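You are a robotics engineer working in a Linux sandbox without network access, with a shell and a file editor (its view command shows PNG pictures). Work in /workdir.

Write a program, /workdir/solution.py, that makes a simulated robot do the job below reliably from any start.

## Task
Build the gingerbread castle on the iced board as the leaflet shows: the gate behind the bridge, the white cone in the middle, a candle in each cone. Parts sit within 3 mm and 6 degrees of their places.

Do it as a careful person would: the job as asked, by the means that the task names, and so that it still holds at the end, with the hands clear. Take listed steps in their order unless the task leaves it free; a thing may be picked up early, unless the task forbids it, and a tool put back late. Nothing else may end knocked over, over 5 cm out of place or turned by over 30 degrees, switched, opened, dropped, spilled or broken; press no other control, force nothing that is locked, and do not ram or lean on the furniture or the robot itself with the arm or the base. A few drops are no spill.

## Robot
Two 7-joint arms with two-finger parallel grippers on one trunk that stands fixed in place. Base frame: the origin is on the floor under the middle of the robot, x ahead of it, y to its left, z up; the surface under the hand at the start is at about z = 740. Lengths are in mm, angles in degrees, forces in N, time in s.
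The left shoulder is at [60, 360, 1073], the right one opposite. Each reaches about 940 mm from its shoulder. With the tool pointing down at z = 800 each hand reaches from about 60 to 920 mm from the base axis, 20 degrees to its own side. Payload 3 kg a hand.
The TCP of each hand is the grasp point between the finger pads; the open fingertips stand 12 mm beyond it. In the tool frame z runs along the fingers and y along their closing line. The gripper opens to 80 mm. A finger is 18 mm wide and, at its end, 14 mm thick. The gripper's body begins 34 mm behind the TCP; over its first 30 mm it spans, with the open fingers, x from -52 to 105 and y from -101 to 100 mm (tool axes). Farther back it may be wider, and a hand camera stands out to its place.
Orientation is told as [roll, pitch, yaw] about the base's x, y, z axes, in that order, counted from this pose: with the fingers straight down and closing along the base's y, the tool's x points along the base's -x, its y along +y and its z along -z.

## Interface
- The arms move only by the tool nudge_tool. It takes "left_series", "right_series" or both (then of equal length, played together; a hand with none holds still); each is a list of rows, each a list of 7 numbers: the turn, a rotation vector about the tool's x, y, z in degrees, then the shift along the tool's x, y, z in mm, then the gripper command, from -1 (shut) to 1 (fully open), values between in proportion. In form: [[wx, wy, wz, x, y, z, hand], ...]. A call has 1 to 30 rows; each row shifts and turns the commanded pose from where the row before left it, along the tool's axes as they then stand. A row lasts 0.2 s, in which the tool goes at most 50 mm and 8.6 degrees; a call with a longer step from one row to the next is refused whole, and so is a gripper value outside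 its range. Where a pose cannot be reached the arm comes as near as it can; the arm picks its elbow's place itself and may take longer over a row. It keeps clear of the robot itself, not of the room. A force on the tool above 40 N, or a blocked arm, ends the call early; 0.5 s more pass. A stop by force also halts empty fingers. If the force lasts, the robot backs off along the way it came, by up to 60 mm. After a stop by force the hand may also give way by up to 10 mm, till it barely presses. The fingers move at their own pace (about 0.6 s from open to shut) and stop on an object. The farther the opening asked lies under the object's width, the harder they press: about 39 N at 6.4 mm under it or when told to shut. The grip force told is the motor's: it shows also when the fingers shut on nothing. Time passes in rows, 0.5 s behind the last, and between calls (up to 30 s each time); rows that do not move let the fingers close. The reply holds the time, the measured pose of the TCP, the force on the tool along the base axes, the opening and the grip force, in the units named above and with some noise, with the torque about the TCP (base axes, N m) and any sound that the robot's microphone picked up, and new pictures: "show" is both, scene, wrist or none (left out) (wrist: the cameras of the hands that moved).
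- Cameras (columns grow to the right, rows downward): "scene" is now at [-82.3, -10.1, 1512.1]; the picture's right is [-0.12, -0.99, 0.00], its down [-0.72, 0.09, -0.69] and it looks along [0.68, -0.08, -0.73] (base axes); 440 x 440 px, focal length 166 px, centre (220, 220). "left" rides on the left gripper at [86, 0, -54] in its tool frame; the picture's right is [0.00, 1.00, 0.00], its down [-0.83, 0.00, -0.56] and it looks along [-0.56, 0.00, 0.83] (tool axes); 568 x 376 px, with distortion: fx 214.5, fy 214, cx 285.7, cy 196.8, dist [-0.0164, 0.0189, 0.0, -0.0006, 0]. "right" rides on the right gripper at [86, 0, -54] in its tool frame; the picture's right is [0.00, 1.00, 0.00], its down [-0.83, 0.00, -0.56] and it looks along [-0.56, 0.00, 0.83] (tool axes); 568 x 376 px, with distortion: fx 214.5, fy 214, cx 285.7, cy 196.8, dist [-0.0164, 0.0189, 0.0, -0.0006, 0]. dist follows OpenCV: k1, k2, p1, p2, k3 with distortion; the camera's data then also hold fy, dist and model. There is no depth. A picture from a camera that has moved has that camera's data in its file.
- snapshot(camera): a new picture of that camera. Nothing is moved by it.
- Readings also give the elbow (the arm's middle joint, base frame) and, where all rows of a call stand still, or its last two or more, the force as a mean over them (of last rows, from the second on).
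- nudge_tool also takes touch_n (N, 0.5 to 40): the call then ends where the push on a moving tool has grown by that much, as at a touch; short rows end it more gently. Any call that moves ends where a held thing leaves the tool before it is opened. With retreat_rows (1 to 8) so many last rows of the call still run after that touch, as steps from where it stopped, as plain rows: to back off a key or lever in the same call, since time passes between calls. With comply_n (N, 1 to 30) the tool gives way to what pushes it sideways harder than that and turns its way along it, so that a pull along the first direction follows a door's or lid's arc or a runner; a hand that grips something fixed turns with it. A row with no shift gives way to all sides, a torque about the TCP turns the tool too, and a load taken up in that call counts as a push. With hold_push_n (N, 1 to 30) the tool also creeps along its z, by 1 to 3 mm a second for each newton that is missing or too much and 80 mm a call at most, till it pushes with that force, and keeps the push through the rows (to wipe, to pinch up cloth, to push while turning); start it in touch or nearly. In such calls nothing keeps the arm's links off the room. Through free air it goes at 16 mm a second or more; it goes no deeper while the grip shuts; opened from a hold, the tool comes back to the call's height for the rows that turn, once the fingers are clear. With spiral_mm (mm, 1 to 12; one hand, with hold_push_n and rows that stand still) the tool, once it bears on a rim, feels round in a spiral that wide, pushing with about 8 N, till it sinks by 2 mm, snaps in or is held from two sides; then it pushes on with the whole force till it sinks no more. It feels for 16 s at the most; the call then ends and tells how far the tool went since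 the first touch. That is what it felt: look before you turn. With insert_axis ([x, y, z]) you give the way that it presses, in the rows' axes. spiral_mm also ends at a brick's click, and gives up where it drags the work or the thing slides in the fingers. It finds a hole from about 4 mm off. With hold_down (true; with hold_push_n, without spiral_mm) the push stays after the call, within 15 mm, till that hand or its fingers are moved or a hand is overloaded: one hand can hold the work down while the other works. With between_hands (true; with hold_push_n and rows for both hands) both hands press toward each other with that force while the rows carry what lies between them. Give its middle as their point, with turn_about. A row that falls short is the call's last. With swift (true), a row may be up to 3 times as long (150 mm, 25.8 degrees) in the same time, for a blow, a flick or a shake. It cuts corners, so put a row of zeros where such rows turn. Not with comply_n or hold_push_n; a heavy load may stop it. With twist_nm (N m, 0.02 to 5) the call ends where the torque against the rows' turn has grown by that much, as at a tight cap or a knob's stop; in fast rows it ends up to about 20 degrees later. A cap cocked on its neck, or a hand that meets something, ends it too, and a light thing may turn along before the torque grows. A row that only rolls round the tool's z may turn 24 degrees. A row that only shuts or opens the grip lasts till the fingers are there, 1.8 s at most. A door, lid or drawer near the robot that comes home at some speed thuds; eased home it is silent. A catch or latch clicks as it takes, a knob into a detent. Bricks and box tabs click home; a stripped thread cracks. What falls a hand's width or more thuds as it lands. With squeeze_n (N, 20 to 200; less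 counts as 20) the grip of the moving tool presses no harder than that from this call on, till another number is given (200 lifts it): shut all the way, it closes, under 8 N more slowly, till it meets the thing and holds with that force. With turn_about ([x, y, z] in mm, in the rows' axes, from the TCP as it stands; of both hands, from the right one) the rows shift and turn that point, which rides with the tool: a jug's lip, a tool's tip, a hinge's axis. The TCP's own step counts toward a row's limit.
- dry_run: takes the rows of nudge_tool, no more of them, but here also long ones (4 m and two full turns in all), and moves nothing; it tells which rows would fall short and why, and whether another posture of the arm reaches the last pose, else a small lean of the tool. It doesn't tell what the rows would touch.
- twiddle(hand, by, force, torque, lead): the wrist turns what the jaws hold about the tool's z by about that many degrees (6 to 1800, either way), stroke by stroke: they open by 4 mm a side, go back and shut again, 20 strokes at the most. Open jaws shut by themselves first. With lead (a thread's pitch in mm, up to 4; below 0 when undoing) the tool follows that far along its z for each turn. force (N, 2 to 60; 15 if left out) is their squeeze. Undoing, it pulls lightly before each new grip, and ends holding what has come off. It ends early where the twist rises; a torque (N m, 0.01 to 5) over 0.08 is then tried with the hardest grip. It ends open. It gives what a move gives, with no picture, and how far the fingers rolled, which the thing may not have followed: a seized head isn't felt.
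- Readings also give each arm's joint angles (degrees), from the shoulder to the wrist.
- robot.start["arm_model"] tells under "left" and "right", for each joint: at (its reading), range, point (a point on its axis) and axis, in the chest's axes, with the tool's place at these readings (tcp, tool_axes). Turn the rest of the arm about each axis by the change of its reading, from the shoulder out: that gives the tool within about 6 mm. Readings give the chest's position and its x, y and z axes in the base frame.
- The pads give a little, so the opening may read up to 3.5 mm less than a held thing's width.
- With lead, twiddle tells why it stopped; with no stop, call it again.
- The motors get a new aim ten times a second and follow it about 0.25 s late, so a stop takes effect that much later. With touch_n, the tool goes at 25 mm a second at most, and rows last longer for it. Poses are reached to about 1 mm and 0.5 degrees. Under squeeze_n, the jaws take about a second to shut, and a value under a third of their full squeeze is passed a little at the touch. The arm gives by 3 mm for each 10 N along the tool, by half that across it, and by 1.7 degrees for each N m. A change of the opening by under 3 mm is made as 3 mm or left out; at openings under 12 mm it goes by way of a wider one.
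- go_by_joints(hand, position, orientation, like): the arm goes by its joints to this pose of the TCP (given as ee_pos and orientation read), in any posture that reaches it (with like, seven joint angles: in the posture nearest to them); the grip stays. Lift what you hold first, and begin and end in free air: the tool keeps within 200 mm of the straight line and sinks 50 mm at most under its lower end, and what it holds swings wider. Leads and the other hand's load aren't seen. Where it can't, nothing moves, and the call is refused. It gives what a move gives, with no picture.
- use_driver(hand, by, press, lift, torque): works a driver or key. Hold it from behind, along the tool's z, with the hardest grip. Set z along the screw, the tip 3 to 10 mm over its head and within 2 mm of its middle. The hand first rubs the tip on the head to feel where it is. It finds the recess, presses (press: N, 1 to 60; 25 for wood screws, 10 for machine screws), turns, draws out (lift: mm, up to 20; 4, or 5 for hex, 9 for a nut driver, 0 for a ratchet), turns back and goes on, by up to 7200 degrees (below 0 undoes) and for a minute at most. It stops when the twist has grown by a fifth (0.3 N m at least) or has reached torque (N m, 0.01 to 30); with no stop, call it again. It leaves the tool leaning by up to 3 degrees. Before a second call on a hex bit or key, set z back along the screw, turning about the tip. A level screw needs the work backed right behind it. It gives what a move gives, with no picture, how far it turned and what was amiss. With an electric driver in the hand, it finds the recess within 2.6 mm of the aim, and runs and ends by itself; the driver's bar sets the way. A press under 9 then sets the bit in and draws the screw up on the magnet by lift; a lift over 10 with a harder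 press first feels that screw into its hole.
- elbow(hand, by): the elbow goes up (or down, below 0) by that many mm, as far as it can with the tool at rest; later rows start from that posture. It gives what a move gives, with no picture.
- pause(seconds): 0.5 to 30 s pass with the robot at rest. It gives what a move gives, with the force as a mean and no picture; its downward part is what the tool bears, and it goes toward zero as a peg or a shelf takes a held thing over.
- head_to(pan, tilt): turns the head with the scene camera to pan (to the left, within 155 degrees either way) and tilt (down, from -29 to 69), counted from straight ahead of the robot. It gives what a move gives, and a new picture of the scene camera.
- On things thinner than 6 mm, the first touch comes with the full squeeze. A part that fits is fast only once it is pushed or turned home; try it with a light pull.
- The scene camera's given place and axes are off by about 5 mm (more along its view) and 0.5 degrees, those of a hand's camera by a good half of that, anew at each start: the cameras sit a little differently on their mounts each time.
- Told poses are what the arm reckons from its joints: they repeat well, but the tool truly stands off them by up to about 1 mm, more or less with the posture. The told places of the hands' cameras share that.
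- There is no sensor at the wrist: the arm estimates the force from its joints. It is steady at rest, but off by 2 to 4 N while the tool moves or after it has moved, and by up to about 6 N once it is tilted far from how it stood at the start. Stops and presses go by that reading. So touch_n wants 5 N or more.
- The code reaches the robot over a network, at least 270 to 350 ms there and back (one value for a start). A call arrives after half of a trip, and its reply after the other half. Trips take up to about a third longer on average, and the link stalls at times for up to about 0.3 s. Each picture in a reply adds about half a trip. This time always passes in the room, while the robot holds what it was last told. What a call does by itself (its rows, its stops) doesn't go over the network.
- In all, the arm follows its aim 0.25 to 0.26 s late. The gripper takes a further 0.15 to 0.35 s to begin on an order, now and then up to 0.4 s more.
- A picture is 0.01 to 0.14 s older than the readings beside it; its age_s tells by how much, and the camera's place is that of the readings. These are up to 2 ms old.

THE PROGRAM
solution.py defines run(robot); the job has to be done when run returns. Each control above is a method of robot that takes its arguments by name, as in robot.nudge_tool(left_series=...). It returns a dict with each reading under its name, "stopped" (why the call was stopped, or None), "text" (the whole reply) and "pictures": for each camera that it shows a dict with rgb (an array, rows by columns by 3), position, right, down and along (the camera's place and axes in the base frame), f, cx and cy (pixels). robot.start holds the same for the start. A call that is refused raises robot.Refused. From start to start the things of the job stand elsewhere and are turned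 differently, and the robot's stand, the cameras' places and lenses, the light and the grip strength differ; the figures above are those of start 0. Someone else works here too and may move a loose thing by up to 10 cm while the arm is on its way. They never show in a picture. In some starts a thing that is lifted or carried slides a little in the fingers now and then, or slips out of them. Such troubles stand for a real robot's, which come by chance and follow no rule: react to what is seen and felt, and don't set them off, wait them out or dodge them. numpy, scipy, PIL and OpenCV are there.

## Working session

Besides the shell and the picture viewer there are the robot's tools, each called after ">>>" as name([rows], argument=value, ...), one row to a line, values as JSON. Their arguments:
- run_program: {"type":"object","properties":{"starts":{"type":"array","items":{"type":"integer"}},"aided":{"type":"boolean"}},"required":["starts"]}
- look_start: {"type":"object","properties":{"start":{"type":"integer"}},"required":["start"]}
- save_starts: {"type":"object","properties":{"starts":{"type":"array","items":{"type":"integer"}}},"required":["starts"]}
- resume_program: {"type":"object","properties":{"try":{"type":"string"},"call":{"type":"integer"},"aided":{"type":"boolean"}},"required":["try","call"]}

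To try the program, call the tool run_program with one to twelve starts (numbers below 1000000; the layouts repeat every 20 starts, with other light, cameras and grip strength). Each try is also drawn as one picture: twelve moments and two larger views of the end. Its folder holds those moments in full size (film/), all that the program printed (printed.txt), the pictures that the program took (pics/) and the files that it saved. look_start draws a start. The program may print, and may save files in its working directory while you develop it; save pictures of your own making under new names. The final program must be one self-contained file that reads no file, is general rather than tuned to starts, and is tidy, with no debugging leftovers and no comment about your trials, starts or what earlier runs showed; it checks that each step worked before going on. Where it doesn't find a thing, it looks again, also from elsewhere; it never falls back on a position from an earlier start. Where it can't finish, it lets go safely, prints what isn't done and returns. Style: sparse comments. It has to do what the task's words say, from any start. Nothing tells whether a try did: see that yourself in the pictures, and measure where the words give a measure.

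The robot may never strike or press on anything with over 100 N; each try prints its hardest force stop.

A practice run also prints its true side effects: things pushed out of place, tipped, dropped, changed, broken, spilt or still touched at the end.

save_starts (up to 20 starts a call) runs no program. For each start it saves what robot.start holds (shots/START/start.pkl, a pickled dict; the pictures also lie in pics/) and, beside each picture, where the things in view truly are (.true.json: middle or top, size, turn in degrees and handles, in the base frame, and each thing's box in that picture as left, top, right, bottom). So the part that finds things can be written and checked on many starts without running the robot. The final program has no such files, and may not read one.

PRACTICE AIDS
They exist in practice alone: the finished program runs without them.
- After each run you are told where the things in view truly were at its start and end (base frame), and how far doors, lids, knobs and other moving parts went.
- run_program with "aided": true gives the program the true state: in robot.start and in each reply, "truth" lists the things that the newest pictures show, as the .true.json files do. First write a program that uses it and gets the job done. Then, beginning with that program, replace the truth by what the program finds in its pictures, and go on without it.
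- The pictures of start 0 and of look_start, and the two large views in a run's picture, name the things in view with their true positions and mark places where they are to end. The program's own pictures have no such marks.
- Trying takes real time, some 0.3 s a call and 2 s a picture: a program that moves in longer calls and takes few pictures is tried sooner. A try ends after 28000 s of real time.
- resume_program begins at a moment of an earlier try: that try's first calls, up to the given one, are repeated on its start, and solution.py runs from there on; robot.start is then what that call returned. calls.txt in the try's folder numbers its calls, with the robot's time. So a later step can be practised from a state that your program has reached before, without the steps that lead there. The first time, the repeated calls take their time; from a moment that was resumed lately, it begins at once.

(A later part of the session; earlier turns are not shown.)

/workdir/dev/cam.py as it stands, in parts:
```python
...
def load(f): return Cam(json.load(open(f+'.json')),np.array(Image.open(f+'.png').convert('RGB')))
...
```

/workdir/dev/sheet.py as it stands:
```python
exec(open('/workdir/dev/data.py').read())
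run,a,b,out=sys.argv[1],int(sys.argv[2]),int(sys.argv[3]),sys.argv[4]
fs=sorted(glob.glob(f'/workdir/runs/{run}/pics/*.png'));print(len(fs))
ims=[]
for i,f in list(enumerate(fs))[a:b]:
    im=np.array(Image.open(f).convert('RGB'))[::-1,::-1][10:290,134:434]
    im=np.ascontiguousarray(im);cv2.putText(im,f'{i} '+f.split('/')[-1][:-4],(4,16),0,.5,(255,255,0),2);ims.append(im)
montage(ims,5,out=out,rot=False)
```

>>> run_program(starts=[220,221,222,223,224,225,226,227,228,229,230,231])

```text
start 220: the program ran to its end; ended at 1048 s after 519 calls; force stops 0; side effects: none; picture: runs/040_start220/film.png
truly, at the start (base frame, mm): iced cake board middle [608.0, -86.0, 749.0], turned -85.0 degrees; big gingerbread tower middle [736.0, 219.0, 800.0], turned -93.0 degrees; grooved gingerbread tower middle [740.0, 309.0, 790.0], turned -93.0 degrees; grooved gingerbread tower middle [732.0, 129.0, 790.0], turned -93.0 degrees; grooved gingerbread tower middle [660.0, 312.0, 790.0], turned -3.0 degrees; grooved gingerbread tower middle [652.0, 133.0, 790.0], turned 87.0 degrees; gingerbread gate panel middle [685.0, -400.0, 777.0], turned -95.0 degrees; gingerbread window panel middle [743.0, -406.0, 777.0], turned -95.0 degrees; gingerbread window panel middle [628.0, -395.0, 777.0], turned -95.0 degrees; gingerbread window panel middle [570.0, -390.0, 777.0], turned -95.0 degrees; pink wafer cone middle [583.0, 316.0, 769.0], turned -93.0 degrees; birthday candle middle [512.0, -304.0, 772.0], turned -95.0 degrees; pink wafer cone middle [575.0, 136.0, 769.0], turned -93.0 degrees; birthday candle middle [508.0, -344.0, 772.0], turned -95.0 degrees; pink wafer cone middle [510.0, 319.0, 769.0], turned -93.0 degrees; birthday candle middle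 [504.0, -384.0, 772.0], turned -95.0 degrees
truly, at the end (base frame, mm): iced cake board middle [608.0, -86.0, 749.0], turned -85.0 degrees; big gingerbread tower middle [631.0, -83.0, 808.0], turned -85.0 degrees; grooved gingerbread tower middle [687.0, -16.0, 798.0], turned -175.0 degrees; grooved gingerbread tower middle [563.0, -27.0, 798.0], turned -85.0 degrees; grooved gingerbread tower middle [573.0, -151.0, 798.0], turned 5.0 degrees; grooved gingerbread tower middle [698.0, -140.0, 798.0], turned 95.0 degrees; gingerbread gate panel middle [568.0, -88.0, 791.0], turned -85.0 degrees; gingerbread window panel middle [625.0, -21.0, 791.0], turned -175.0 degrees; gingerbread window panel middle [635.0, -147.0, 791.0], turned -175.0 degrees; gingerbread window panel middle [692.0, -79.0, 791.0], turned -85.0 degrees; pink wafer cone middle [573.0, -150.0, 862.0], turned -118.0 degrees; pink wafer cone middle [697.0, -141.0, 862.0], turned -118.0 degrees; birthday candle middle [562.0, -27.0, 901.0], turned -63.0 degrees; pink wafer cone middle [562.0, -27.0, 862.0], turned -148.0 degrees; pink wafer cone middle [687.0, -16.0, 862.0], turned -43.0 degrees; birthday candle middle [697.0, -141.0, 901.0], turned -59.0 degrees
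Setback: not sitting right: bridge.
The castle is built.

start 221: the program ran to its end; ended at 1019 s after 509 calls; force stops 0; side effects: none; picture: runs/040_start221/film.png
truly, at the start (base frame, mm): iced cake board middle [601.0, -133.0, 749.0], turned -100.0 degrees; big gingerbread tower middle [674.0, 157.0, 800.0], turned -97.0 degrees; grooved gingerbread tower middle [686.0, 246.0, 790.0], turned -97.0 degrees; grooved gingerbread tower middle [663.0, 67.0, 790.0], turned -97.0 degrees; grooved gingerbread tower middle [606.0, 256.0, 790.0], turned -7.0 degrees; grooved gingerbread tower middle [583.0, 78.0, 790.0], turned 83.0 degrees; gingerbread gate panel middle [625.0, -442.0, 777.0], turned -91.0 degrees; gingerbread window panel middle [683.0, -443.0, 777.0], turned -91.0 degrees; gingerbread window panel middle [567.0, -441.0, 777.0], turned -91.0 degrees; gingerbread window panel middle [509.0, -439.0, 777.0], turned -91.0 degrees; pink wafer cone middle [530.0, 266.0, 769.0], turned -97.0 degrees; birthday candle middle [444.0, -358.0, 772.0], turned -91.0 degrees; pink wafer cone middle [507.0, 87.0, 769.0], turned -97.0 degrees; birthday candle middle [444.0, -398.0, 772.0], turned -91.0 degrees; pink wafer cone middle [457.0, 275.0, 769.0], turned -97.0 degrees; birthday candle middle [443.0, -438.0, 772.0], turned -91.0 degrees
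truly, at the end (base frame, mm): iced cake board middle [601.0, -133.0, 749.0], turned -100.0 degrees; big gingerbread tower middle [623.0, -137.0, 808.0], turned -100.0 degrees; grooved gingerbread tower middle [551.0, -187.0, 798.0], turned -11.0 degrees; grooved gingerbread tower middle [695.0, -86.0, 798.0], turned 171.0 degrees; grooved gingerbread tower middle [573.0, -65.0, 798.0], turned -101.0 degrees; grooved gingerbread tower middle [674.0, -209.0, 798.0], turned 80.0 degrees; gingerbread gate panel middle [562.0, -126.0, 791.0], turned -100.0 degrees; gingerbread window panel middle [685.0, -148.0, 791.0], turned -100.0 degrees; gingerbread window panel middle [634.0, -76.0, 791.0], turned 170.0 degrees; gingerbread window panel middle [611.0, -199.0, 791.0], turned 170.0 degrees; pink wafer cone middle [673.0, -209.0, 862.0], turned -167.0 degrees; birthday candle middle [695.0, -87.0, 901.0], turned -72.0 degrees; pink wafer cone middle [695.0, -87.0, 862.0], turned -122.0 degrees; birthday candle middle [673.0, -209.0, 901.0], turned -72.0 degrees; pink wafer cone middle [551.0, -187.0, 862.0], turned 118.0 degrees; birthday candle middle [551.0, -186.0, 901.0], turned -72.0 degrees
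The castle is built.

start 222: the program ran to its end; ended at 994 s after 507 calls; force stops 0; side effects: none; picture: runs/040_start222/film.png
truly, at the start (base frame, mm): iced cake board middle [648.0, -26.0, 749.0], turned -94.0 degrees; big gingerbread tower middle [725.0, 267.0, 800.0], turned -93.0 degrees; grooved gingerbread tower middle [729.0, 356.0, 790.0], turned -93.0 degrees; grooved gingerbread tower middle [720.0, 177.0, 790.0], turned -93.0 degrees; grooved gingerbread tower middle [649.0, 360.0, 790.0], turned -3.0 degrees; grooved gingerbread tower middle [641.0, 180.0, 790.0], turned 87.0 degrees; gingerbread gate panel middle [663.0, -311.0, 777.0], turned -90.0 degrees; gingerbread window panel middle [721.0, -310.0, 777.0], turned -90.0 degrees; gingerbread window panel middle [605.0, -311.0, 777.0], turned -90.0 degrees; gingerbread window panel middle [547.0, -312.0, 777.0], turned -90.0 degrees; pink wafer cone middle [572.0, 364.0, 769.0], turned -93.0 degrees; pink wafer cone middle [564.0, 184.0, 769.0], turned -93.0 degrees; pink wafer cone middle [499.0, 367.0, 769.0], turned -93.0 degrees; pink wafer cone middle [495.0, 277.0, 769.0], turned -93.0 degrees; white wafer cone middle [568.0, 274.0, 769.0], turned -93.0 degrees; chocolate bridge middle [645.0, 270.0, 752.0], turned -93.0 degrees
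truly, at the end (base frame, mm): iced cake board middle [648.0, -26.0, 749.0], turned -94.0 degrees; big gingerbread tower middle [670.0, -28.0, 808.0], turned -94.0 degrees; grooved gingerbread tower middle [737.0, 30.0, 798.0], turned 175.0 degrees; grooved gingerbread tower middle [613.0, 39.0, 798.0], turned -95.0 degrees; grooved gingerbread tower middle [604.0, -85.0, 798.0], turned -4.0 degrees; grooved gingerbread tower middle [727.0, -94.0, 798.0], turned 85.0 degrees; gingerbread gate panel middle [608.0, -23.0, 791.0], turned -94.0 degrees; gingerbread window panel middle [665.0, -90.0, 791.0], turned 175.0 degrees; gingerbread window panel middle [675.0, 34.0, 791.0], turned 176.0 degrees; gingerbread window panel middle [732.0, -34.0, 791.0], turned -95.0 degrees; pink wafer cone middle [613.0, 39.0, 862.0], turned -112.0 degrees; birthday candle middle [737.0, 29.0, 901.0], turned -53.0 degrees; pink wafer cone middle [737.0, 30.0, 862.0], turned -97.0 degrees; birthday candle middle [614.0, 39.0, 901.0], turned -68.0 degrees; pink wafer cone middle [604.0, -84.0, 862.0], turned -126.0 degrees; birthday candle middle [670.0, -28.0, 921.0], turned -63.0 degrees
The castle is built.

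start 223: the program ran to its end; ended at 1043 s after 533 calls; force stops 0; side effects: none; picture: runs/040_start223/film.png
truly, at the start (base frame, mm): iced cake board middle [612.0, -91.0, 749.0], turned -170.0 degrees; big gingerbread tower middle [678.0, 227.0, 800.0], turned -87.0 degrees; grooved gingerbread tower middle [674.0, 316.0, 790.0], turned -87.0 degrees; grooved gingerbread tower middle [682.0, 137.0, 790.0], turned -87.0 degrees; grooved gingerbread tower middle [594.0, 313.0, 790.0], turned 3.0 degrees; grooved gingerbread tower middle [602.0, 133.0, 790.0], turned 93.0 degrees; gingerbread gate panel middle [626.0, -425.0, 777.0], turned -98.0 degrees; gingerbread window panel middle [684.0, -433.0, 777.0], turned -98.0 degrees; gingerbread window panel middle [569.0, -417.0, 777.0], turned -98.0 degrees; gingerbread window panel middle [511.0, -409.0, 777.0], turned -98.0 degrees; pink wafer cone middle [517.0, 309.0, 769.0], turned -87.0 degrees; birthday candle middle [457.0, -321.0, 772.0], turned -98.0 degrees; pink wafer cone middle [525.0, 129.0, 769.0], turned -87.0 degrees; birthday candle middle [452.0, -361.0, 772.0], turned -98.0 degrees; pink wafer cone middle [444.0, 306.0, 769.0], turned -87.0 degrees; birthday candle middle [446.0, -400.0, 772.0], turned -98.0 degrees
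truly, at the end (base frame, mm): iced cake board middle [612.0, -91.0, 749.0], turned -170.0 degrees; big gingerbread tower middle [615.0, -113.0, 808.0], turned -80.0 degrees; grooved gingerbread tower middle [666.0, -41.0, 798.0], turned -171.0 degrees; grooved gingerbread tower middle [544.0, -62.0, 798.0], turned -80.0 degrees; grooved gingerbread tower middle [565.0, -184.0, 798.0], turned 10.0 degrees; grooved gingerbread tower middle [687.0, -163.0, 798.0], turned 100.0 degrees; gingerbread gate panel middle [605.0, -51.0, 791.0], turned -170.0 degrees; gingerbread window panel middle [554.0, -123.0, 791.0], turned -80.0 degrees; gingerbread window panel middle [626.0, -173.0, 791.0], turned -171.0 degrees; gingerbread window panel middle [676.0, -103.0, 791.0], turned -80.0 degrees; pink wafer cone middle [565.0, -184.0, 862.0], turned -56.0 degrees; birthday candle middle [544.0, -61.0, 901.0], turned -75.0 degrees; pink wafer cone middle [687.0, -163.0, 862.0], turned -109.0 degrees; birthday candle middle [687.0, -164.0, 901.0], turned -75.0 degrees; pink wafer cone middle [544.0, -62.0, 862.0], turned -35.0 degrees; birthday candle middle [615.0, -113.0, 921.0], turned -76.0 degrees
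Setback: not sitting right: candle.
The castle is built.

start 224: the program ran to its end; ended at 1016 s after 504 calls; force stops 0; side effects: none; picture: runs/040_start224/film.png
truly, at the start (base frame, mm): iced cake board middle [627.0, -92.0, 749.0], turned -83.0 degrees; big gingerbread tower middle [732.0, 243.0, 800.0], turned -93.0 degrees; grooved gingerbread tower middle [737.0, 333.0, 790.0], turned -93.0 degrees; grooved gingerbread tower middle [727.0, 153.0, 790.0], turned -93.0 degrees; grooved gingerbread tower middle [657.0, 338.0, 790.0], turned -3.0 degrees; grooved gingerbread tower middle [647.0, 158.0, 790.0], turned 87.0 degrees; gingerbread gate panel middle [671.0, -378.0, 777.0], turned -89.0 degrees; gingerbread window panel middle [729.0, -377.0, 777.0], turned -89.0 degrees; gingerbread window panel middle [613.0, -379.0, 777.0], turned -89.0 degrees; gingerbread window panel middle [555.0, -380.0, 777.0], turned -89.0 degrees; pink wafer cone middle [580.0, 342.0, 769.0], turned -93.0 degrees; birthday candle middle [487.0, -301.0, 772.0], turned -89.0 degrees; pink wafer cone middle [570.0, 162.0, 769.0], turned -93.0 degrees; birthday candle middle [488.0, -341.0, 772.0], turned -89.0 degrees; pink wafer cone middle [507.0, 346.0, 769.0], turned -93.0 degrees; birthday candle middle [489.0, -381.0, 772.0], turned -89.0 degrees
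truly, at the end (base frame, mm): iced cake board middle [627.0, -92.0, 749.0], turned -83.0 degrees; big gingerbread tower middle [649.0, -89.0, 808.0], turned -83.0 degrees; grooved gingerbread tower middle [702.0, -20.0, 798.0], turned -173.0 degrees; grooved gingerbread tower middle [579.0, -36.0, 798.0], turned -82.0 degrees; grooved gingerbread tower middle [594.0, -159.0, 798.0], turned 7.0 degrees; grooved gingerbread tower middle [717.0, -143.0, 798.0], turned 97.0 degrees; gingerbread gate panel middle [587.0, -97.0, 791.0], turned -83.0 degrees; gingerbread window panel middle [709.0, -82.0, 791.0], turned -83.0 degrees; gingerbread window panel middle [656.0, -152.0, 791.0], turned -173.0 degrees; gingerbread window panel middle [641.0, -28.0, 791.0], turned -173.0 degrees; pink wafer cone middle [594.0, -158.0, 862.0], turned -39.0 degrees; birthday candle middle [579.0, -35.0, 901.0], turned -64.0 degrees; pink wafer cone middle [717.0, -143.0, 862.0], turned -116.0 degrees; birthday candle middle [703.0, -20.0, 901.0], turned -66.0 degrees; pink wafer cone middle [579.0, -36.0, 862.0], turned -131.0 degrees; birthday candle middle [717.0, -143.0, 901.0], turned -67.0 degrees
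The castle is built.

start 225: the program ran to its end; ended at 970 s after 499 calls; force stops 0; side effects: none; picture: runs/040_start225/film.png
truly, at the start (base frame, mm): iced cake board middle [616.0, -130.0, 749.0], turned -84.0 degrees; big gingerbread tower middle [725.0, 188.0, 800.0], turned -83.0 degrees; grooved gingerbread tower middle [714.0, 278.0, 790.0], turned -83.0 degrees; grooved gingerbread tower middle [735.0, 99.0, 790.0], turned -83.0 degrees; grooved gingerbread tower middle [635.0, 268.0, 790.0], turned 7.0 degrees; grooved gingerbread tower middle [656.0, 90.0, 790.0], turned 97.0 degrees; gingerbread gate panel middle [691.0, -430.0, 777.0], turned -88.0 degrees; gingerbread window panel middle [749.0, -429.0, 777.0], turned -88.0 degrees; gingerbread window panel middle [633.0, -432.0, 777.0], turned -88.0 degrees; gingerbread window panel middle [575.0, -434.0, 777.0], turned -88.0 degrees; pink wafer cone middle [558.0, 259.0, 769.0], turned -83.0 degrees; birthday candle middle [506.0, -356.0, 772.0], turned -88.0 degrees; pink wafer cone middle [579.0, 81.0, 769.0], turned -83.0 degrees; birthday candle middle [508.0, -396.0, 772.0], turned -88.0 degrees; pink wafer cone middle [486.0, 251.0, 769.0], turned -83.0 degrees; birthday candle middle [509.0, -436.0, 772.0], turned -88.0 degrees
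truly, at the end (base frame, mm): iced cake board middle [616.0, -130.0, 749.0], turned -84.0 degrees; big gingerbread tower middle [638.0, -128.0, 808.0], turned -84.0 degrees; grooved gingerbread tower middle [694.0, -59.0, 798.0], turned -174.0 degrees; grooved gingerbread tower middle [569.0, -72.0, 798.0], turned -84.0 degrees; grooved gingerbread tower middle [583.0, -196.0, 798.0], turned 6.0 degrees; grooved gingerbread tower middle [706.0, -182.0, 798.0], turned 96.0 degrees; gingerbread gate panel middle [576.0, -134.0, 791.0], turned -84.0 degrees; gingerbread window panel middle [700.0, -122.0, 791.0], turned -84.0 degrees; gingerbread window panel middle [645.0, -189.0, 791.0], turned -173.0 degrees; gingerbread window panel middle [630.0, -66.0, 791.0], turned -174.0 degrees; pink wafer cone middle [583.0, -195.0, 862.0], turned -62.0 degrees; birthday candle middle [583.0, -195.0, 901.0], turned -67.0 degrees; pink wafer cone middle [707.0, -182.0, 862.0], turned -107.0 degrees; pink wafer cone middle [569.0, -72.0, 862.0], turned -122.0 degrees; birthday candle middle [569.0, -72.0, 901.0], turned -52.0 degrees; pink wafer cone middle [693.0, -60.0, 862.0], turned -62.0 degrees
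The castle is built.

start 226: the program ran to its end; ended at 1196 s after 583 calls; force stops 0; side effects: none; picture: runs/040_start226/film.png
truly, at the start (base frame, mm): iced cake board middle [548.0, -28.0, 749.0], turned -105.0 degrees; big gingerbread tower middle [637.0, 297.0, 800.0], turned -87.0 degrees; grooved gingerbread tower middle [631.0, 387.0, 790.0], turned -87.0 degrees; grooved gingerbread tower middle [642.0, 207.0, 790.0], turned -87.0 degrees; grooved gingerbread tower middle [552.0, 382.0, 790.0], turned 3.0 degrees; grooved gingerbread tower middle [562.0, 202.0, 790.0], turned 93.0 degrees; gingerbread gate panel middle [594.0, -412.0, 777.0], turned -93.0 degrees; gingerbread window panel middle [651.0, -415.0, 777.0], turned -93.0 degrees; gingerbread window panel middle [536.0, -409.0, 777.0], turned -93.0 degrees; gingerbread window panel middle [478.0, -407.0, 777.0], turned -93.0 degrees; pink wafer cone middle [475.0, 378.0, 769.0], turned -87.0 degrees; pink wafer cone middle [486.0, 198.0, 769.0], turned -87.0 degrees; pink wafer cone middle [402.0, 373.0, 769.0], turned -87.0 degrees; pink wafer cone middle [407.0, 283.0, 769.0], turned -87.0 degrees; white wafer cone middle [480.0, 288.0, 769.0], turned -87.0 degrees; chocolate bridge middle [557.0, 292.0, 752.0], turned -87.0 degrees
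truly, at the end (base frame, mm): iced cake board middle [548.0, -28.0, 749.0], turned -105.0 degrees; big gingerbread tower middle [570.0, -33.0, 808.0], turned -104.0 degrees; grooved gingerbread tower middle [613.0, -109.0, 798.0], turned 75.0 degrees; grooved gingerbread tower middle [524.0, 43.0, 798.0], turned -105.0 degrees; grooved gingerbread tower middle [493.0, -78.0, 798.0], turned -14.0 degrees; grooved gingerbread tower middle [645.0, 12.0, 798.0], turned 166.0 degrees; gingerbread gate panel middle [509.0, -16.0, 791.0], turned -105.0 degrees; gingerbread window panel middle [629.0, -49.0, 791.0], turned -105.0 degrees; gingerbread window panel middle [584.0, 27.0, 791.0], turned -14.0 degrees; gingerbread window panel middle [554.0, -93.0, 791.0], turned 165.0 degrees; pink wafer cone middle [525.0, 42.0, 862.0], turned -35.0 degrees; birthday candle middle [414.0, -322.0, 772.0], turned -107.0 degrees; pink wafer cone middle [645.0, 11.0, 862.0], turned -120.0 degrees; birthday candle middle [645.0, 11.0, 901.0], turned -64.0 degrees; pink wafer cone middle [493.0, -77.0, 862.0], turned 137.0 degrees; birthday candle middle [493.0, -77.0, 901.0], turned -48.0 degrees
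Setback: the candle has slipped out of the hand.
Setback: the candle is not where it was.
Setback: the candle is not where it was.
Setback: the candle is not where it was.
Setback: the candle is not where it was.
Setback: the candle is not where it was.
Setback: the candle is not where it was.
Not done, not in place: 1 x candle

start 227: the program ran to its end; ended at 1011 s after 504 calls; force stops 0; side effects: none; picture: runs/040_start227/film.png
truly, at the start (base frame, mm): iced cake board middle [595.0, -95.0, 749.0], turned -92.0 degrees; big gingerbread tower middle [664.0, 235.0, 800.0], turned -90.0 degrees; grooved gingerbread tower middle [664.0, 325.0, 790.0], turned -90.0 degrees; grooved gingerbread tower middle [663.0, 145.0, 790.0], turned -90.0 degrees; grooved gingerbread tower middle [584.0, 326.0, 790.0], turned 0.0 degrees; grooved gingerbread tower middle [583.0, 146.0, 790.0], turned 90.0 degrees; gingerbread gate panel middle [648.0, -419.0, 777.0], turned -91.0 degrees; gingerbread window panel middle [706.0, -420.0, 777.0], turned -91.0 degrees; gingerbread window panel middle [590.0, -418.0, 777.0], turned -91.0 degrees; gingerbread window panel middle [532.0, -417.0, 777.0], turned -91.0 degrees; pink wafer cone middle [507.0, 327.0, 769.0], turned -90.0 degrees; birthday candle middle [467.0, -336.0, 772.0], turned -91.0 degrees; pink wafer cone middle [506.0, 147.0, 769.0], turned -90.0 degrees; birthday candle middle [466.0, -376.0, 772.0], turned -91.0 degrees; pink wafer cone middle [434.0, 327.0, 769.0], turned -90.0 degrees; birthday candle middle [466.0, -416.0, 772.0], turned -91.0 degrees
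truly, at the end (base frame, mm): iced cake board middle [595.0, -95.0, 749.0], turned -92.0 degrees; big gingerbread tower middle [617.0, -96.0, 808.0], turned -92.0 degrees; grooved gingerbread tower middle [682.0, -37.0, 798.0], turned 178.0 degrees; grooved gingerbread tower middle [557.0, -32.0, 798.0], turned -92.0 degrees; grooved gingerbread tower middle [553.0, -156.0, 798.0], turned -2.0 degrees; grooved gingerbread tower middle [677.0, -160.0, 798.0], turned 88.0 degrees; gingerbread gate panel middle [555.0, -93.0, 791.0], turned -92.0 degrees; gingerbread window panel middle [679.0, -97.0, 791.0], turned -93.0 degrees; gingerbread window panel middle [619.0, -35.0, 791.0], turned 178.0 degrees; gingerbread window panel middle [614.0, -158.0, 791.0], turned 178.0 degrees; pink wafer cone middle [558.0, -31.0, 862.0], turned -108.0 degrees; birthday candle middle [558.0, -31.0, 901.0], turned -64.0 degrees; pink wafer cone middle [682.0, -36.0, 862.0], turned -108.0 degrees; birthday candle middle [683.0, -36.0, 901.0], turned -64.0 degrees; pink wafer cone middle [553.0, -155.0, 862.0], turned -137.0 degrees; birthday candle middle [677.0, -160.0, 901.0], turned -79.0 degrees
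The castle is built.

start 228: the program ran to its end; ended at 1037 s after 502 calls; force stops 0; side effects: none; picture: runs/040_start228/film.png
truly, at the start (base frame, mm): iced cake board middle [595.0, -15.0, 749.0], turned -96.0 degrees; big gingerbread tower middle [668.0, 282.0, 800.0], turned -90.0 degrees; grooved gingerbread tower middle [668.0, 372.0, 790.0], turned -90.0 degrees; grooved gingerbread tower middle [668.0, 192.0, 790.0], turned -90.0 degrees; grooved gingerbread tower middle [588.0, 372.0, 790.0], turned 0.0 degrees; grooved gingerbread tower middle [588.0, 192.0, 790.0], turned 90.0 degrees; gingerbread gate panel middle [613.0, -296.0, 777.0], turned -92.0 degrees; gingerbread window panel middle [671.0, -299.0, 777.0], turned -92.0 degrees; gingerbread window panel middle [555.0, -294.0, 777.0], turned -92.0 degrees; gingerbread window panel middle [497.0, -292.0, 777.0], turned -92.0 degrees; pink wafer cone middle [511.0, 373.0, 769.0], turned -90.0 degrees; pink wafer cone middle [511.0, 193.0, 769.0], turned -90.0 degrees; pink wafer cone middle [438.0, 373.0, 769.0], turned -90.0 degrees; pink wafer cone middle [438.0, 283.0, 769.0], turned -90.0 degrees; white wafer cone middle [511.0, 283.0, 769.0], turned -90.0 degrees; chocolate bridge middle [588.0, 282.0, 752.0], turned -90.0 degrees
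truly, at the end (base frame, mm): iced cake board middle [595.0, -15.0, 749.0], turned -96.0 degrees; big gingerbread tower middle [616.0, -17.0, 808.0], turned -96.0 degrees; grooved gingerbread tower middle [685.0, 38.0, 798.0], turned 174.0 degrees; grooved gingerbread tower middle [562.0, 50.0, 798.0], turned -96.0 degrees; grooved gingerbread tower middle [672.0, -86.0, 798.0], turned 84.0 degrees; grooved gingerbread tower middle [548.0, -72.0, 798.0], turned -6.0 degrees; gingerbread gate panel middle [554.0, -10.0, 791.0], turned -97.0 degrees; gingerbread window panel middle [611.0, -80.0, 791.0], turned 173.0 degrees; gingerbread window panel middle [623.0, 44.0, 791.0], turned 174.0 degrees; gingerbread window panel middle [678.0, -24.0, 791.0], turned -97.0 degrees; pink wafer cone middle [562.0, 51.0, 862.0], turned -111.0 degrees; birthday candle middle [617.0, -17.0, 921.0], turned -67.0 degrees; pink wafer cone middle [685.0, 37.0, 862.0], turned -97.0 degrees; birthday candle middle [562.0, 51.0, 901.0], turned -68.0 degrees; pink wafer cone middle [548.0, -73.0, 862.0], turned -126.0 degrees; birthday candle middle [672.0, -86.0, 901.0], turned -82.0 degrees
The castle is built.

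start 229: the program ran to its end; ended at 1042 s after 506 calls; force stops 0; side effects: none; picture: runs/040_start229/film.png
truly, at the start (base frame, mm): iced cake board middle [603.0, -8.0, 749.0], turned -93.0 degrees; big gingerbread tower middle [673.0, 290.0, 800.0], turned -87.0 degrees; grooved gingerbread tower middle [669.0, 380.0, 790.0], turned -87.0 degrees; grooved gingerbread tower middle [677.0, 200.0, 790.0], turned -87.0 degrees; grooved gingerbread tower middle [589.0, 376.0, 790.0], turned 3.0 degrees; grooved gingerbread tower middle [597.0, 197.0, 790.0], turned 93.0 degrees; gingerbread gate panel middle [679.0, -374.0, 777.0], turned -88.0 degrees; gingerbread window panel middle [737.0, -372.0, 777.0], turned -88.0 degrees; gingerbread window panel middle [621.0, -376.0, 777.0], turned -88.0 degrees; gingerbread window panel middle [563.0, -378.0, 777.0], turned -88.0 degrees; pink wafer cone middle [512.0, 373.0, 769.0], turned -87.0 degrees; pink wafer cone middle [521.0, 193.0, 769.0], turned -87.0 degrees; pink wafer cone middle [439.0, 370.0, 769.0], turned -87.0 degrees; pink wafer cone middle [444.0, 280.0, 769.0], turned -87.0 degrees; white wafer cone middle [516.0, 283.0, 769.0], turned -87.0 degrees; chocolate bridge middle [593.0, 286.0, 752.0], turned -87.0 degrees
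truly, at the end (base frame, mm): iced cake board middle [603.0, -8.0, 749.0], turned -93.0 degrees; big gingerbread tower middle [624.0, -8.0, 808.0], turned -93.0 degrees; grooved gingerbread tower middle [689.0, 50.0, 798.0], turned 177.0 degrees; grooved gingerbread tower middle [566.0, 57.0, 798.0], turned -93.0 degrees; grooved gingerbread tower middle [682.0, -73.0, 798.0], turned 87.0 degrees; grooved gingerbread tower middle [559.0, -67.0, 798.0], turned -3.0 degrees; gingerbread gate panel middle [562.0, -4.0, 791.0], turned -93.0 degrees; gingerbread window panel middle [687.0, -12.0, 791.0], turned -93.0 degrees; gingerbread window panel middle [627.0, 54.0, 791.0], turned 177.0 degrees; gingerbread window panel middle [621.0, -71.0, 791.0], turned 177.0 degrees; pink wafer cone middle [566.0, 58.0, 862.0], turned -45.0 degrees; birthday candle middle [683.0, -73.0, 901.0], turned -74.0 degrees; pink wafer cone middle [689.0, 51.0, 862.0], turned -105.0 degrees; birthday candle middle [566.0, 58.0, 901.0], turned -46.0 degrees; pink wafer cone middle [559.0, -67.0, 862.0], turned -121.0 degrees; birthday candle middle [689.0, 51.0, 901.0], turned -61.0 degrees
The castle is built.

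start 230: the program ran to its end; ended at 1028 s after 514 calls; force stops 0; side effects: none; picture: runs/040_start230/film.png
truly, at the start (base frame, mm): iced cake board middle [626.0, -12.0, 749.0], turned -90.0 degrees; big gingerbread tower middle [728.0, 288.0, 800.0], turned -99.0 degrees; grooved gingerbread tower middle [743.0, 377.0, 790.0], turned -99.0 degrees; grooved gingerbread tower middle [713.0, 200.0, 790.0], turned -99.0 degrees; grooved gingerbread tower middle [664.0, 390.0, 790.0], turned -9.0 degrees; grooved gingerbread tower middle [634.0, 213.0, 790.0], turned 81.0 degrees; gingerbread gate panel middle [690.0, -351.0, 777.0], turned -88.0 degrees; gingerbread window panel middle [748.0, -349.0, 777.0], turned -88.0 degrees; gingerbread window panel middle [632.0, -354.0, 777.0], turned -88.0 degrees; gingerbread window panel middle [574.0, -356.0, 777.0], turned -88.0 degrees; pink wafer cone middle [588.0, 403.0, 769.0], turned -99.0 degrees; birthday candle middle [505.0, -278.0, 772.0], turned -88.0 degrees; pink wafer cone middle [558.0, 226.0, 769.0], turned -99.0 degrees; birthday candle middle [506.0, -318.0, 772.0], turned -88.0 degrees; pink wafer cone middle [516.0, 415.0, 769.0], turned -99.0 degrees; birthday candle middle [508.0, -358.0, 772.0], turned -88.0 degrees
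truly, at the end (base frame, mm): iced cake board middle [626.0, -12.0, 749.0], turned -90.0 degrees; big gingerbread tower middle [648.0, -12.0, 808.0], turned -180.0 degrees; grooved gingerbread tower middle [710.0, 50.0, 798.0], turned 180.0 degrees; grooved gingerbread tower middle [586.0, 49.0, 798.0], turned -90.0 degrees; grooved gingerbread tower middle [587.0, -75.0, 798.0], turned 1.0 degrees; grooved gingerbread tower middle [710.0, -74.0, 798.0], turned 90.0 degrees; gingerbread gate panel middle [587.0, -12.0, 791.0], turned -90.0 degrees; gingerbread window panel middle [710.0, -11.0, 791.0], turned -90.0 degrees; gingerbread window panel middle [648.0, -74.0, 791.0], turned 180.0 degrees; gingerbread window panel middle [647.0, 50.0, 791.0], turned -180.0 degrees; pink wafer cone middle [586.0, -74.0, 862.0], turned 125.0 degrees; birthday candle middle [710.0, 50.0, 901.0], turned -71.0 degrees; pink wafer cone middle [709.0, -73.0, 862.0], turned -78.0 degrees; birthday candle middle [650.0, -11.0, 921.0], turned -57.0 degrees; pink wafer cone middle [587.0, 49.0, 862.0], turned -124.0 degrees; birthday candle middle [710.0, -73.0, 901.0], turned -57.0 degrees
Setback: the pink cone is not where it was.
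The castle is built.

start 231: the program ran to its end; ended at 1033 s after 506 calls; force stops 0; side effects: none; picture: runs/040_start231/film.png
truly, at the start (base frame, mm): iced cake board middle [602.0, -86.0, 749.0], turned -101.0 degrees; big gingerbread tower middle [672.0, 211.0, 800.0], turned -88.0 degrees; grooved gingerbread tower middle [669.0, 301.0, 790.0], turned -88.0 degrees; grooved gingerbread tower middle [675.0, 121.0, 790.0], turned -88.0 degrees; grooved gingerbread tower middle [589.0, 298.0, 790.0], turned 2.0 degrees; grooved gingerbread tower middle [595.0, 118.0, 790.0], turned 92.0 degrees; gingerbread gate panel middle [620.0, -405.0, 777.0], turned -94.0 degrees; gingerbread window panel middle [678.0, -409.0, 777.0], turned -94.0 degrees; gingerbread window panel middle [562.0, -400.0, 777.0], turned -94.0 degrees; gingerbread window panel middle [505.0, -396.0, 777.0], turned -94.0 degrees; pink wafer cone middle [512.0, 295.0, 769.0], turned -88.0 degrees; birthday candle middle [445.0, -311.0, 772.0], turned -94.0 degrees; pink wafer cone middle [518.0, 116.0, 769.0], turned -88.0 degrees; birthday candle middle [442.0, -351.0, 772.0], turned -94.0 degrees; pink wafer cone middle [439.0, 293.0, 769.0], turned -88.0 degrees; birthday candle middle [439.0, -391.0, 772.0], turned -94.0 degrees
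truly, at the end (base frame, mm): iced cake board middle [602.0, -87.0, 749.0], turned -101.0 degrees; big gingerbread tower middle [623.0, -90.0, 808.0], turned -101.0 degrees; grooved gingerbread tower middle [551.0, -140.0, 798.0], turned -11.0 degrees; grooved gingerbread tower middle [673.0, -163.0, 798.0], turned 79.0 degrees; grooved gingerbread tower middle [574.0, -18.0, 798.0], turned -101.0 degrees; grooved gingerbread tower middle [696.0, -41.0, 798.0], turned 169.0 degrees; gingerbread gate panel middle [563.0, -78.0, 791.0], turned -101.0 degrees; gingerbread window panel middle [612.0, -151.0, 791.0], turned 169.0 degrees; gingerbread window panel middle [685.0, -101.0, 791.0], turned -100.0 degrees; gingerbread window panel middle [634.0, -29.0, 791.0], turned 169.0 degrees; pink wafer cone middle [574.0, -17.0, 862.0], turned -130.0 degrees; birthday candle middle [624.0, -89.0, 921.0], turned -77.0 degrees; pink wafer cone middle [697.0, -40.0, 862.0], turned -113.0 degrees; birthday candle middle [696.0, -40.0, 901.0], turned -76.0 degrees; pink wafer cone middle [551.0, -139.0, 862.0], turned -143.0 degrees; birthday candle middle [551.0, -140.0, 901.0], turned -83.0 degrees
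The castle is built.
```

```bash
cd /workdir; python3 - <<'E'
import glob,json
fs=sorted(glob.glob(f'/workdir/runs/040_start226/pics/*.json'))
print(' '.join(f"{i}:{f.split('/')[-1][:5]}{[round(x) for x in json.load(open(f))['position']]}".replace(' ','') for i,f in enumerate(fs) if i>105 or i<16))
E
python3 dev/sheet.py 040_start226 -42 -17 dev/a1.png
```

```text
0:000_l[336,304,1075] 1:000_r[545,-183,1064] 2:000_s[-86,-7,1506] 3:003_r[408,38,946] 4:006_r[395,-129,925] 5:010_r[557,-178,946] 6:013_r[353,-349,1000] 7:015_r[516,-404,1040] 8:018_r[485,-240,1024] 9:025_l[406,-84,944] 10:029_l[405,85,922] 11:033_l[569,122,944] 12:036_l[356,316,998] 13:038_l[521,353,1040] 14:041_l[475,195,1024] 15:047_l[632,383,943] 106:454_r[353,-423,887] 107:456_r[354,-423,831] 108:462_r[625,-71,1030] 109:465_r[624,-71,986] 110:471_r[624,-71,1016] 111:476_r[337,-485,887] 112:478_r[335,-485,831] 113:485_r[526,-42,1053] 114:488_r[526,-42,987] 115:494_r[526,-43,1016] 116:499_r[334,-525,887] 117:501_r[334,-525,832] 118:507_r[594,-191,1056] 119:511_r[593,-190,988] 120:517_r[594,-191,1017] 121:521_r[355,-382,886] 122:523_r[357,-383,833] 123:529_r[283,-336,1021] 124:531_r[387,-387,1041] 125:533_r[347,-226,1025] 126:537_r[353,-381,887] 127:539_r[353,-382,832] 128:544_r[281,-335,1022] 129:546_r[386,-385,1040] 130:548_r[343,-224,1024] 131:551_r[359,-456,901] 132:553_r[359,-455,846] 133:559_r[494,-150,1068] 134:563_r[494,-151,1002] 135:569_r[494,-151,1030] 136:576_r[348,-387,871] 137:578_r[347,-386,817] 138:584_r[281,-335,1021] 139:586_r[385,-383,1041] 140:588_r[345,-225,1025] 141:593_r[347,-387,871] 142:595_r[346,-386,816] 143:601_r[281,-334,1021] 144:603_r[386,-385,1041] 145:605_r[343,-225,1024] 146:608_r[353,-381,887] 147:610_r[353,-381,832] 148:615_r[281,-335,1021] 149:617_r[386,-384,1041] 150:619_r[344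,-225,1025] 151:623_r[360,-373,901] 152:625_r[361,-374,846] 153:630_r[282,-334,1022] 154:632_r[386,-385,1041] 155:635_r[344,-225,1025] 156:638_r[361,-374,901] 157:640_r[361,-373,846]
158
```

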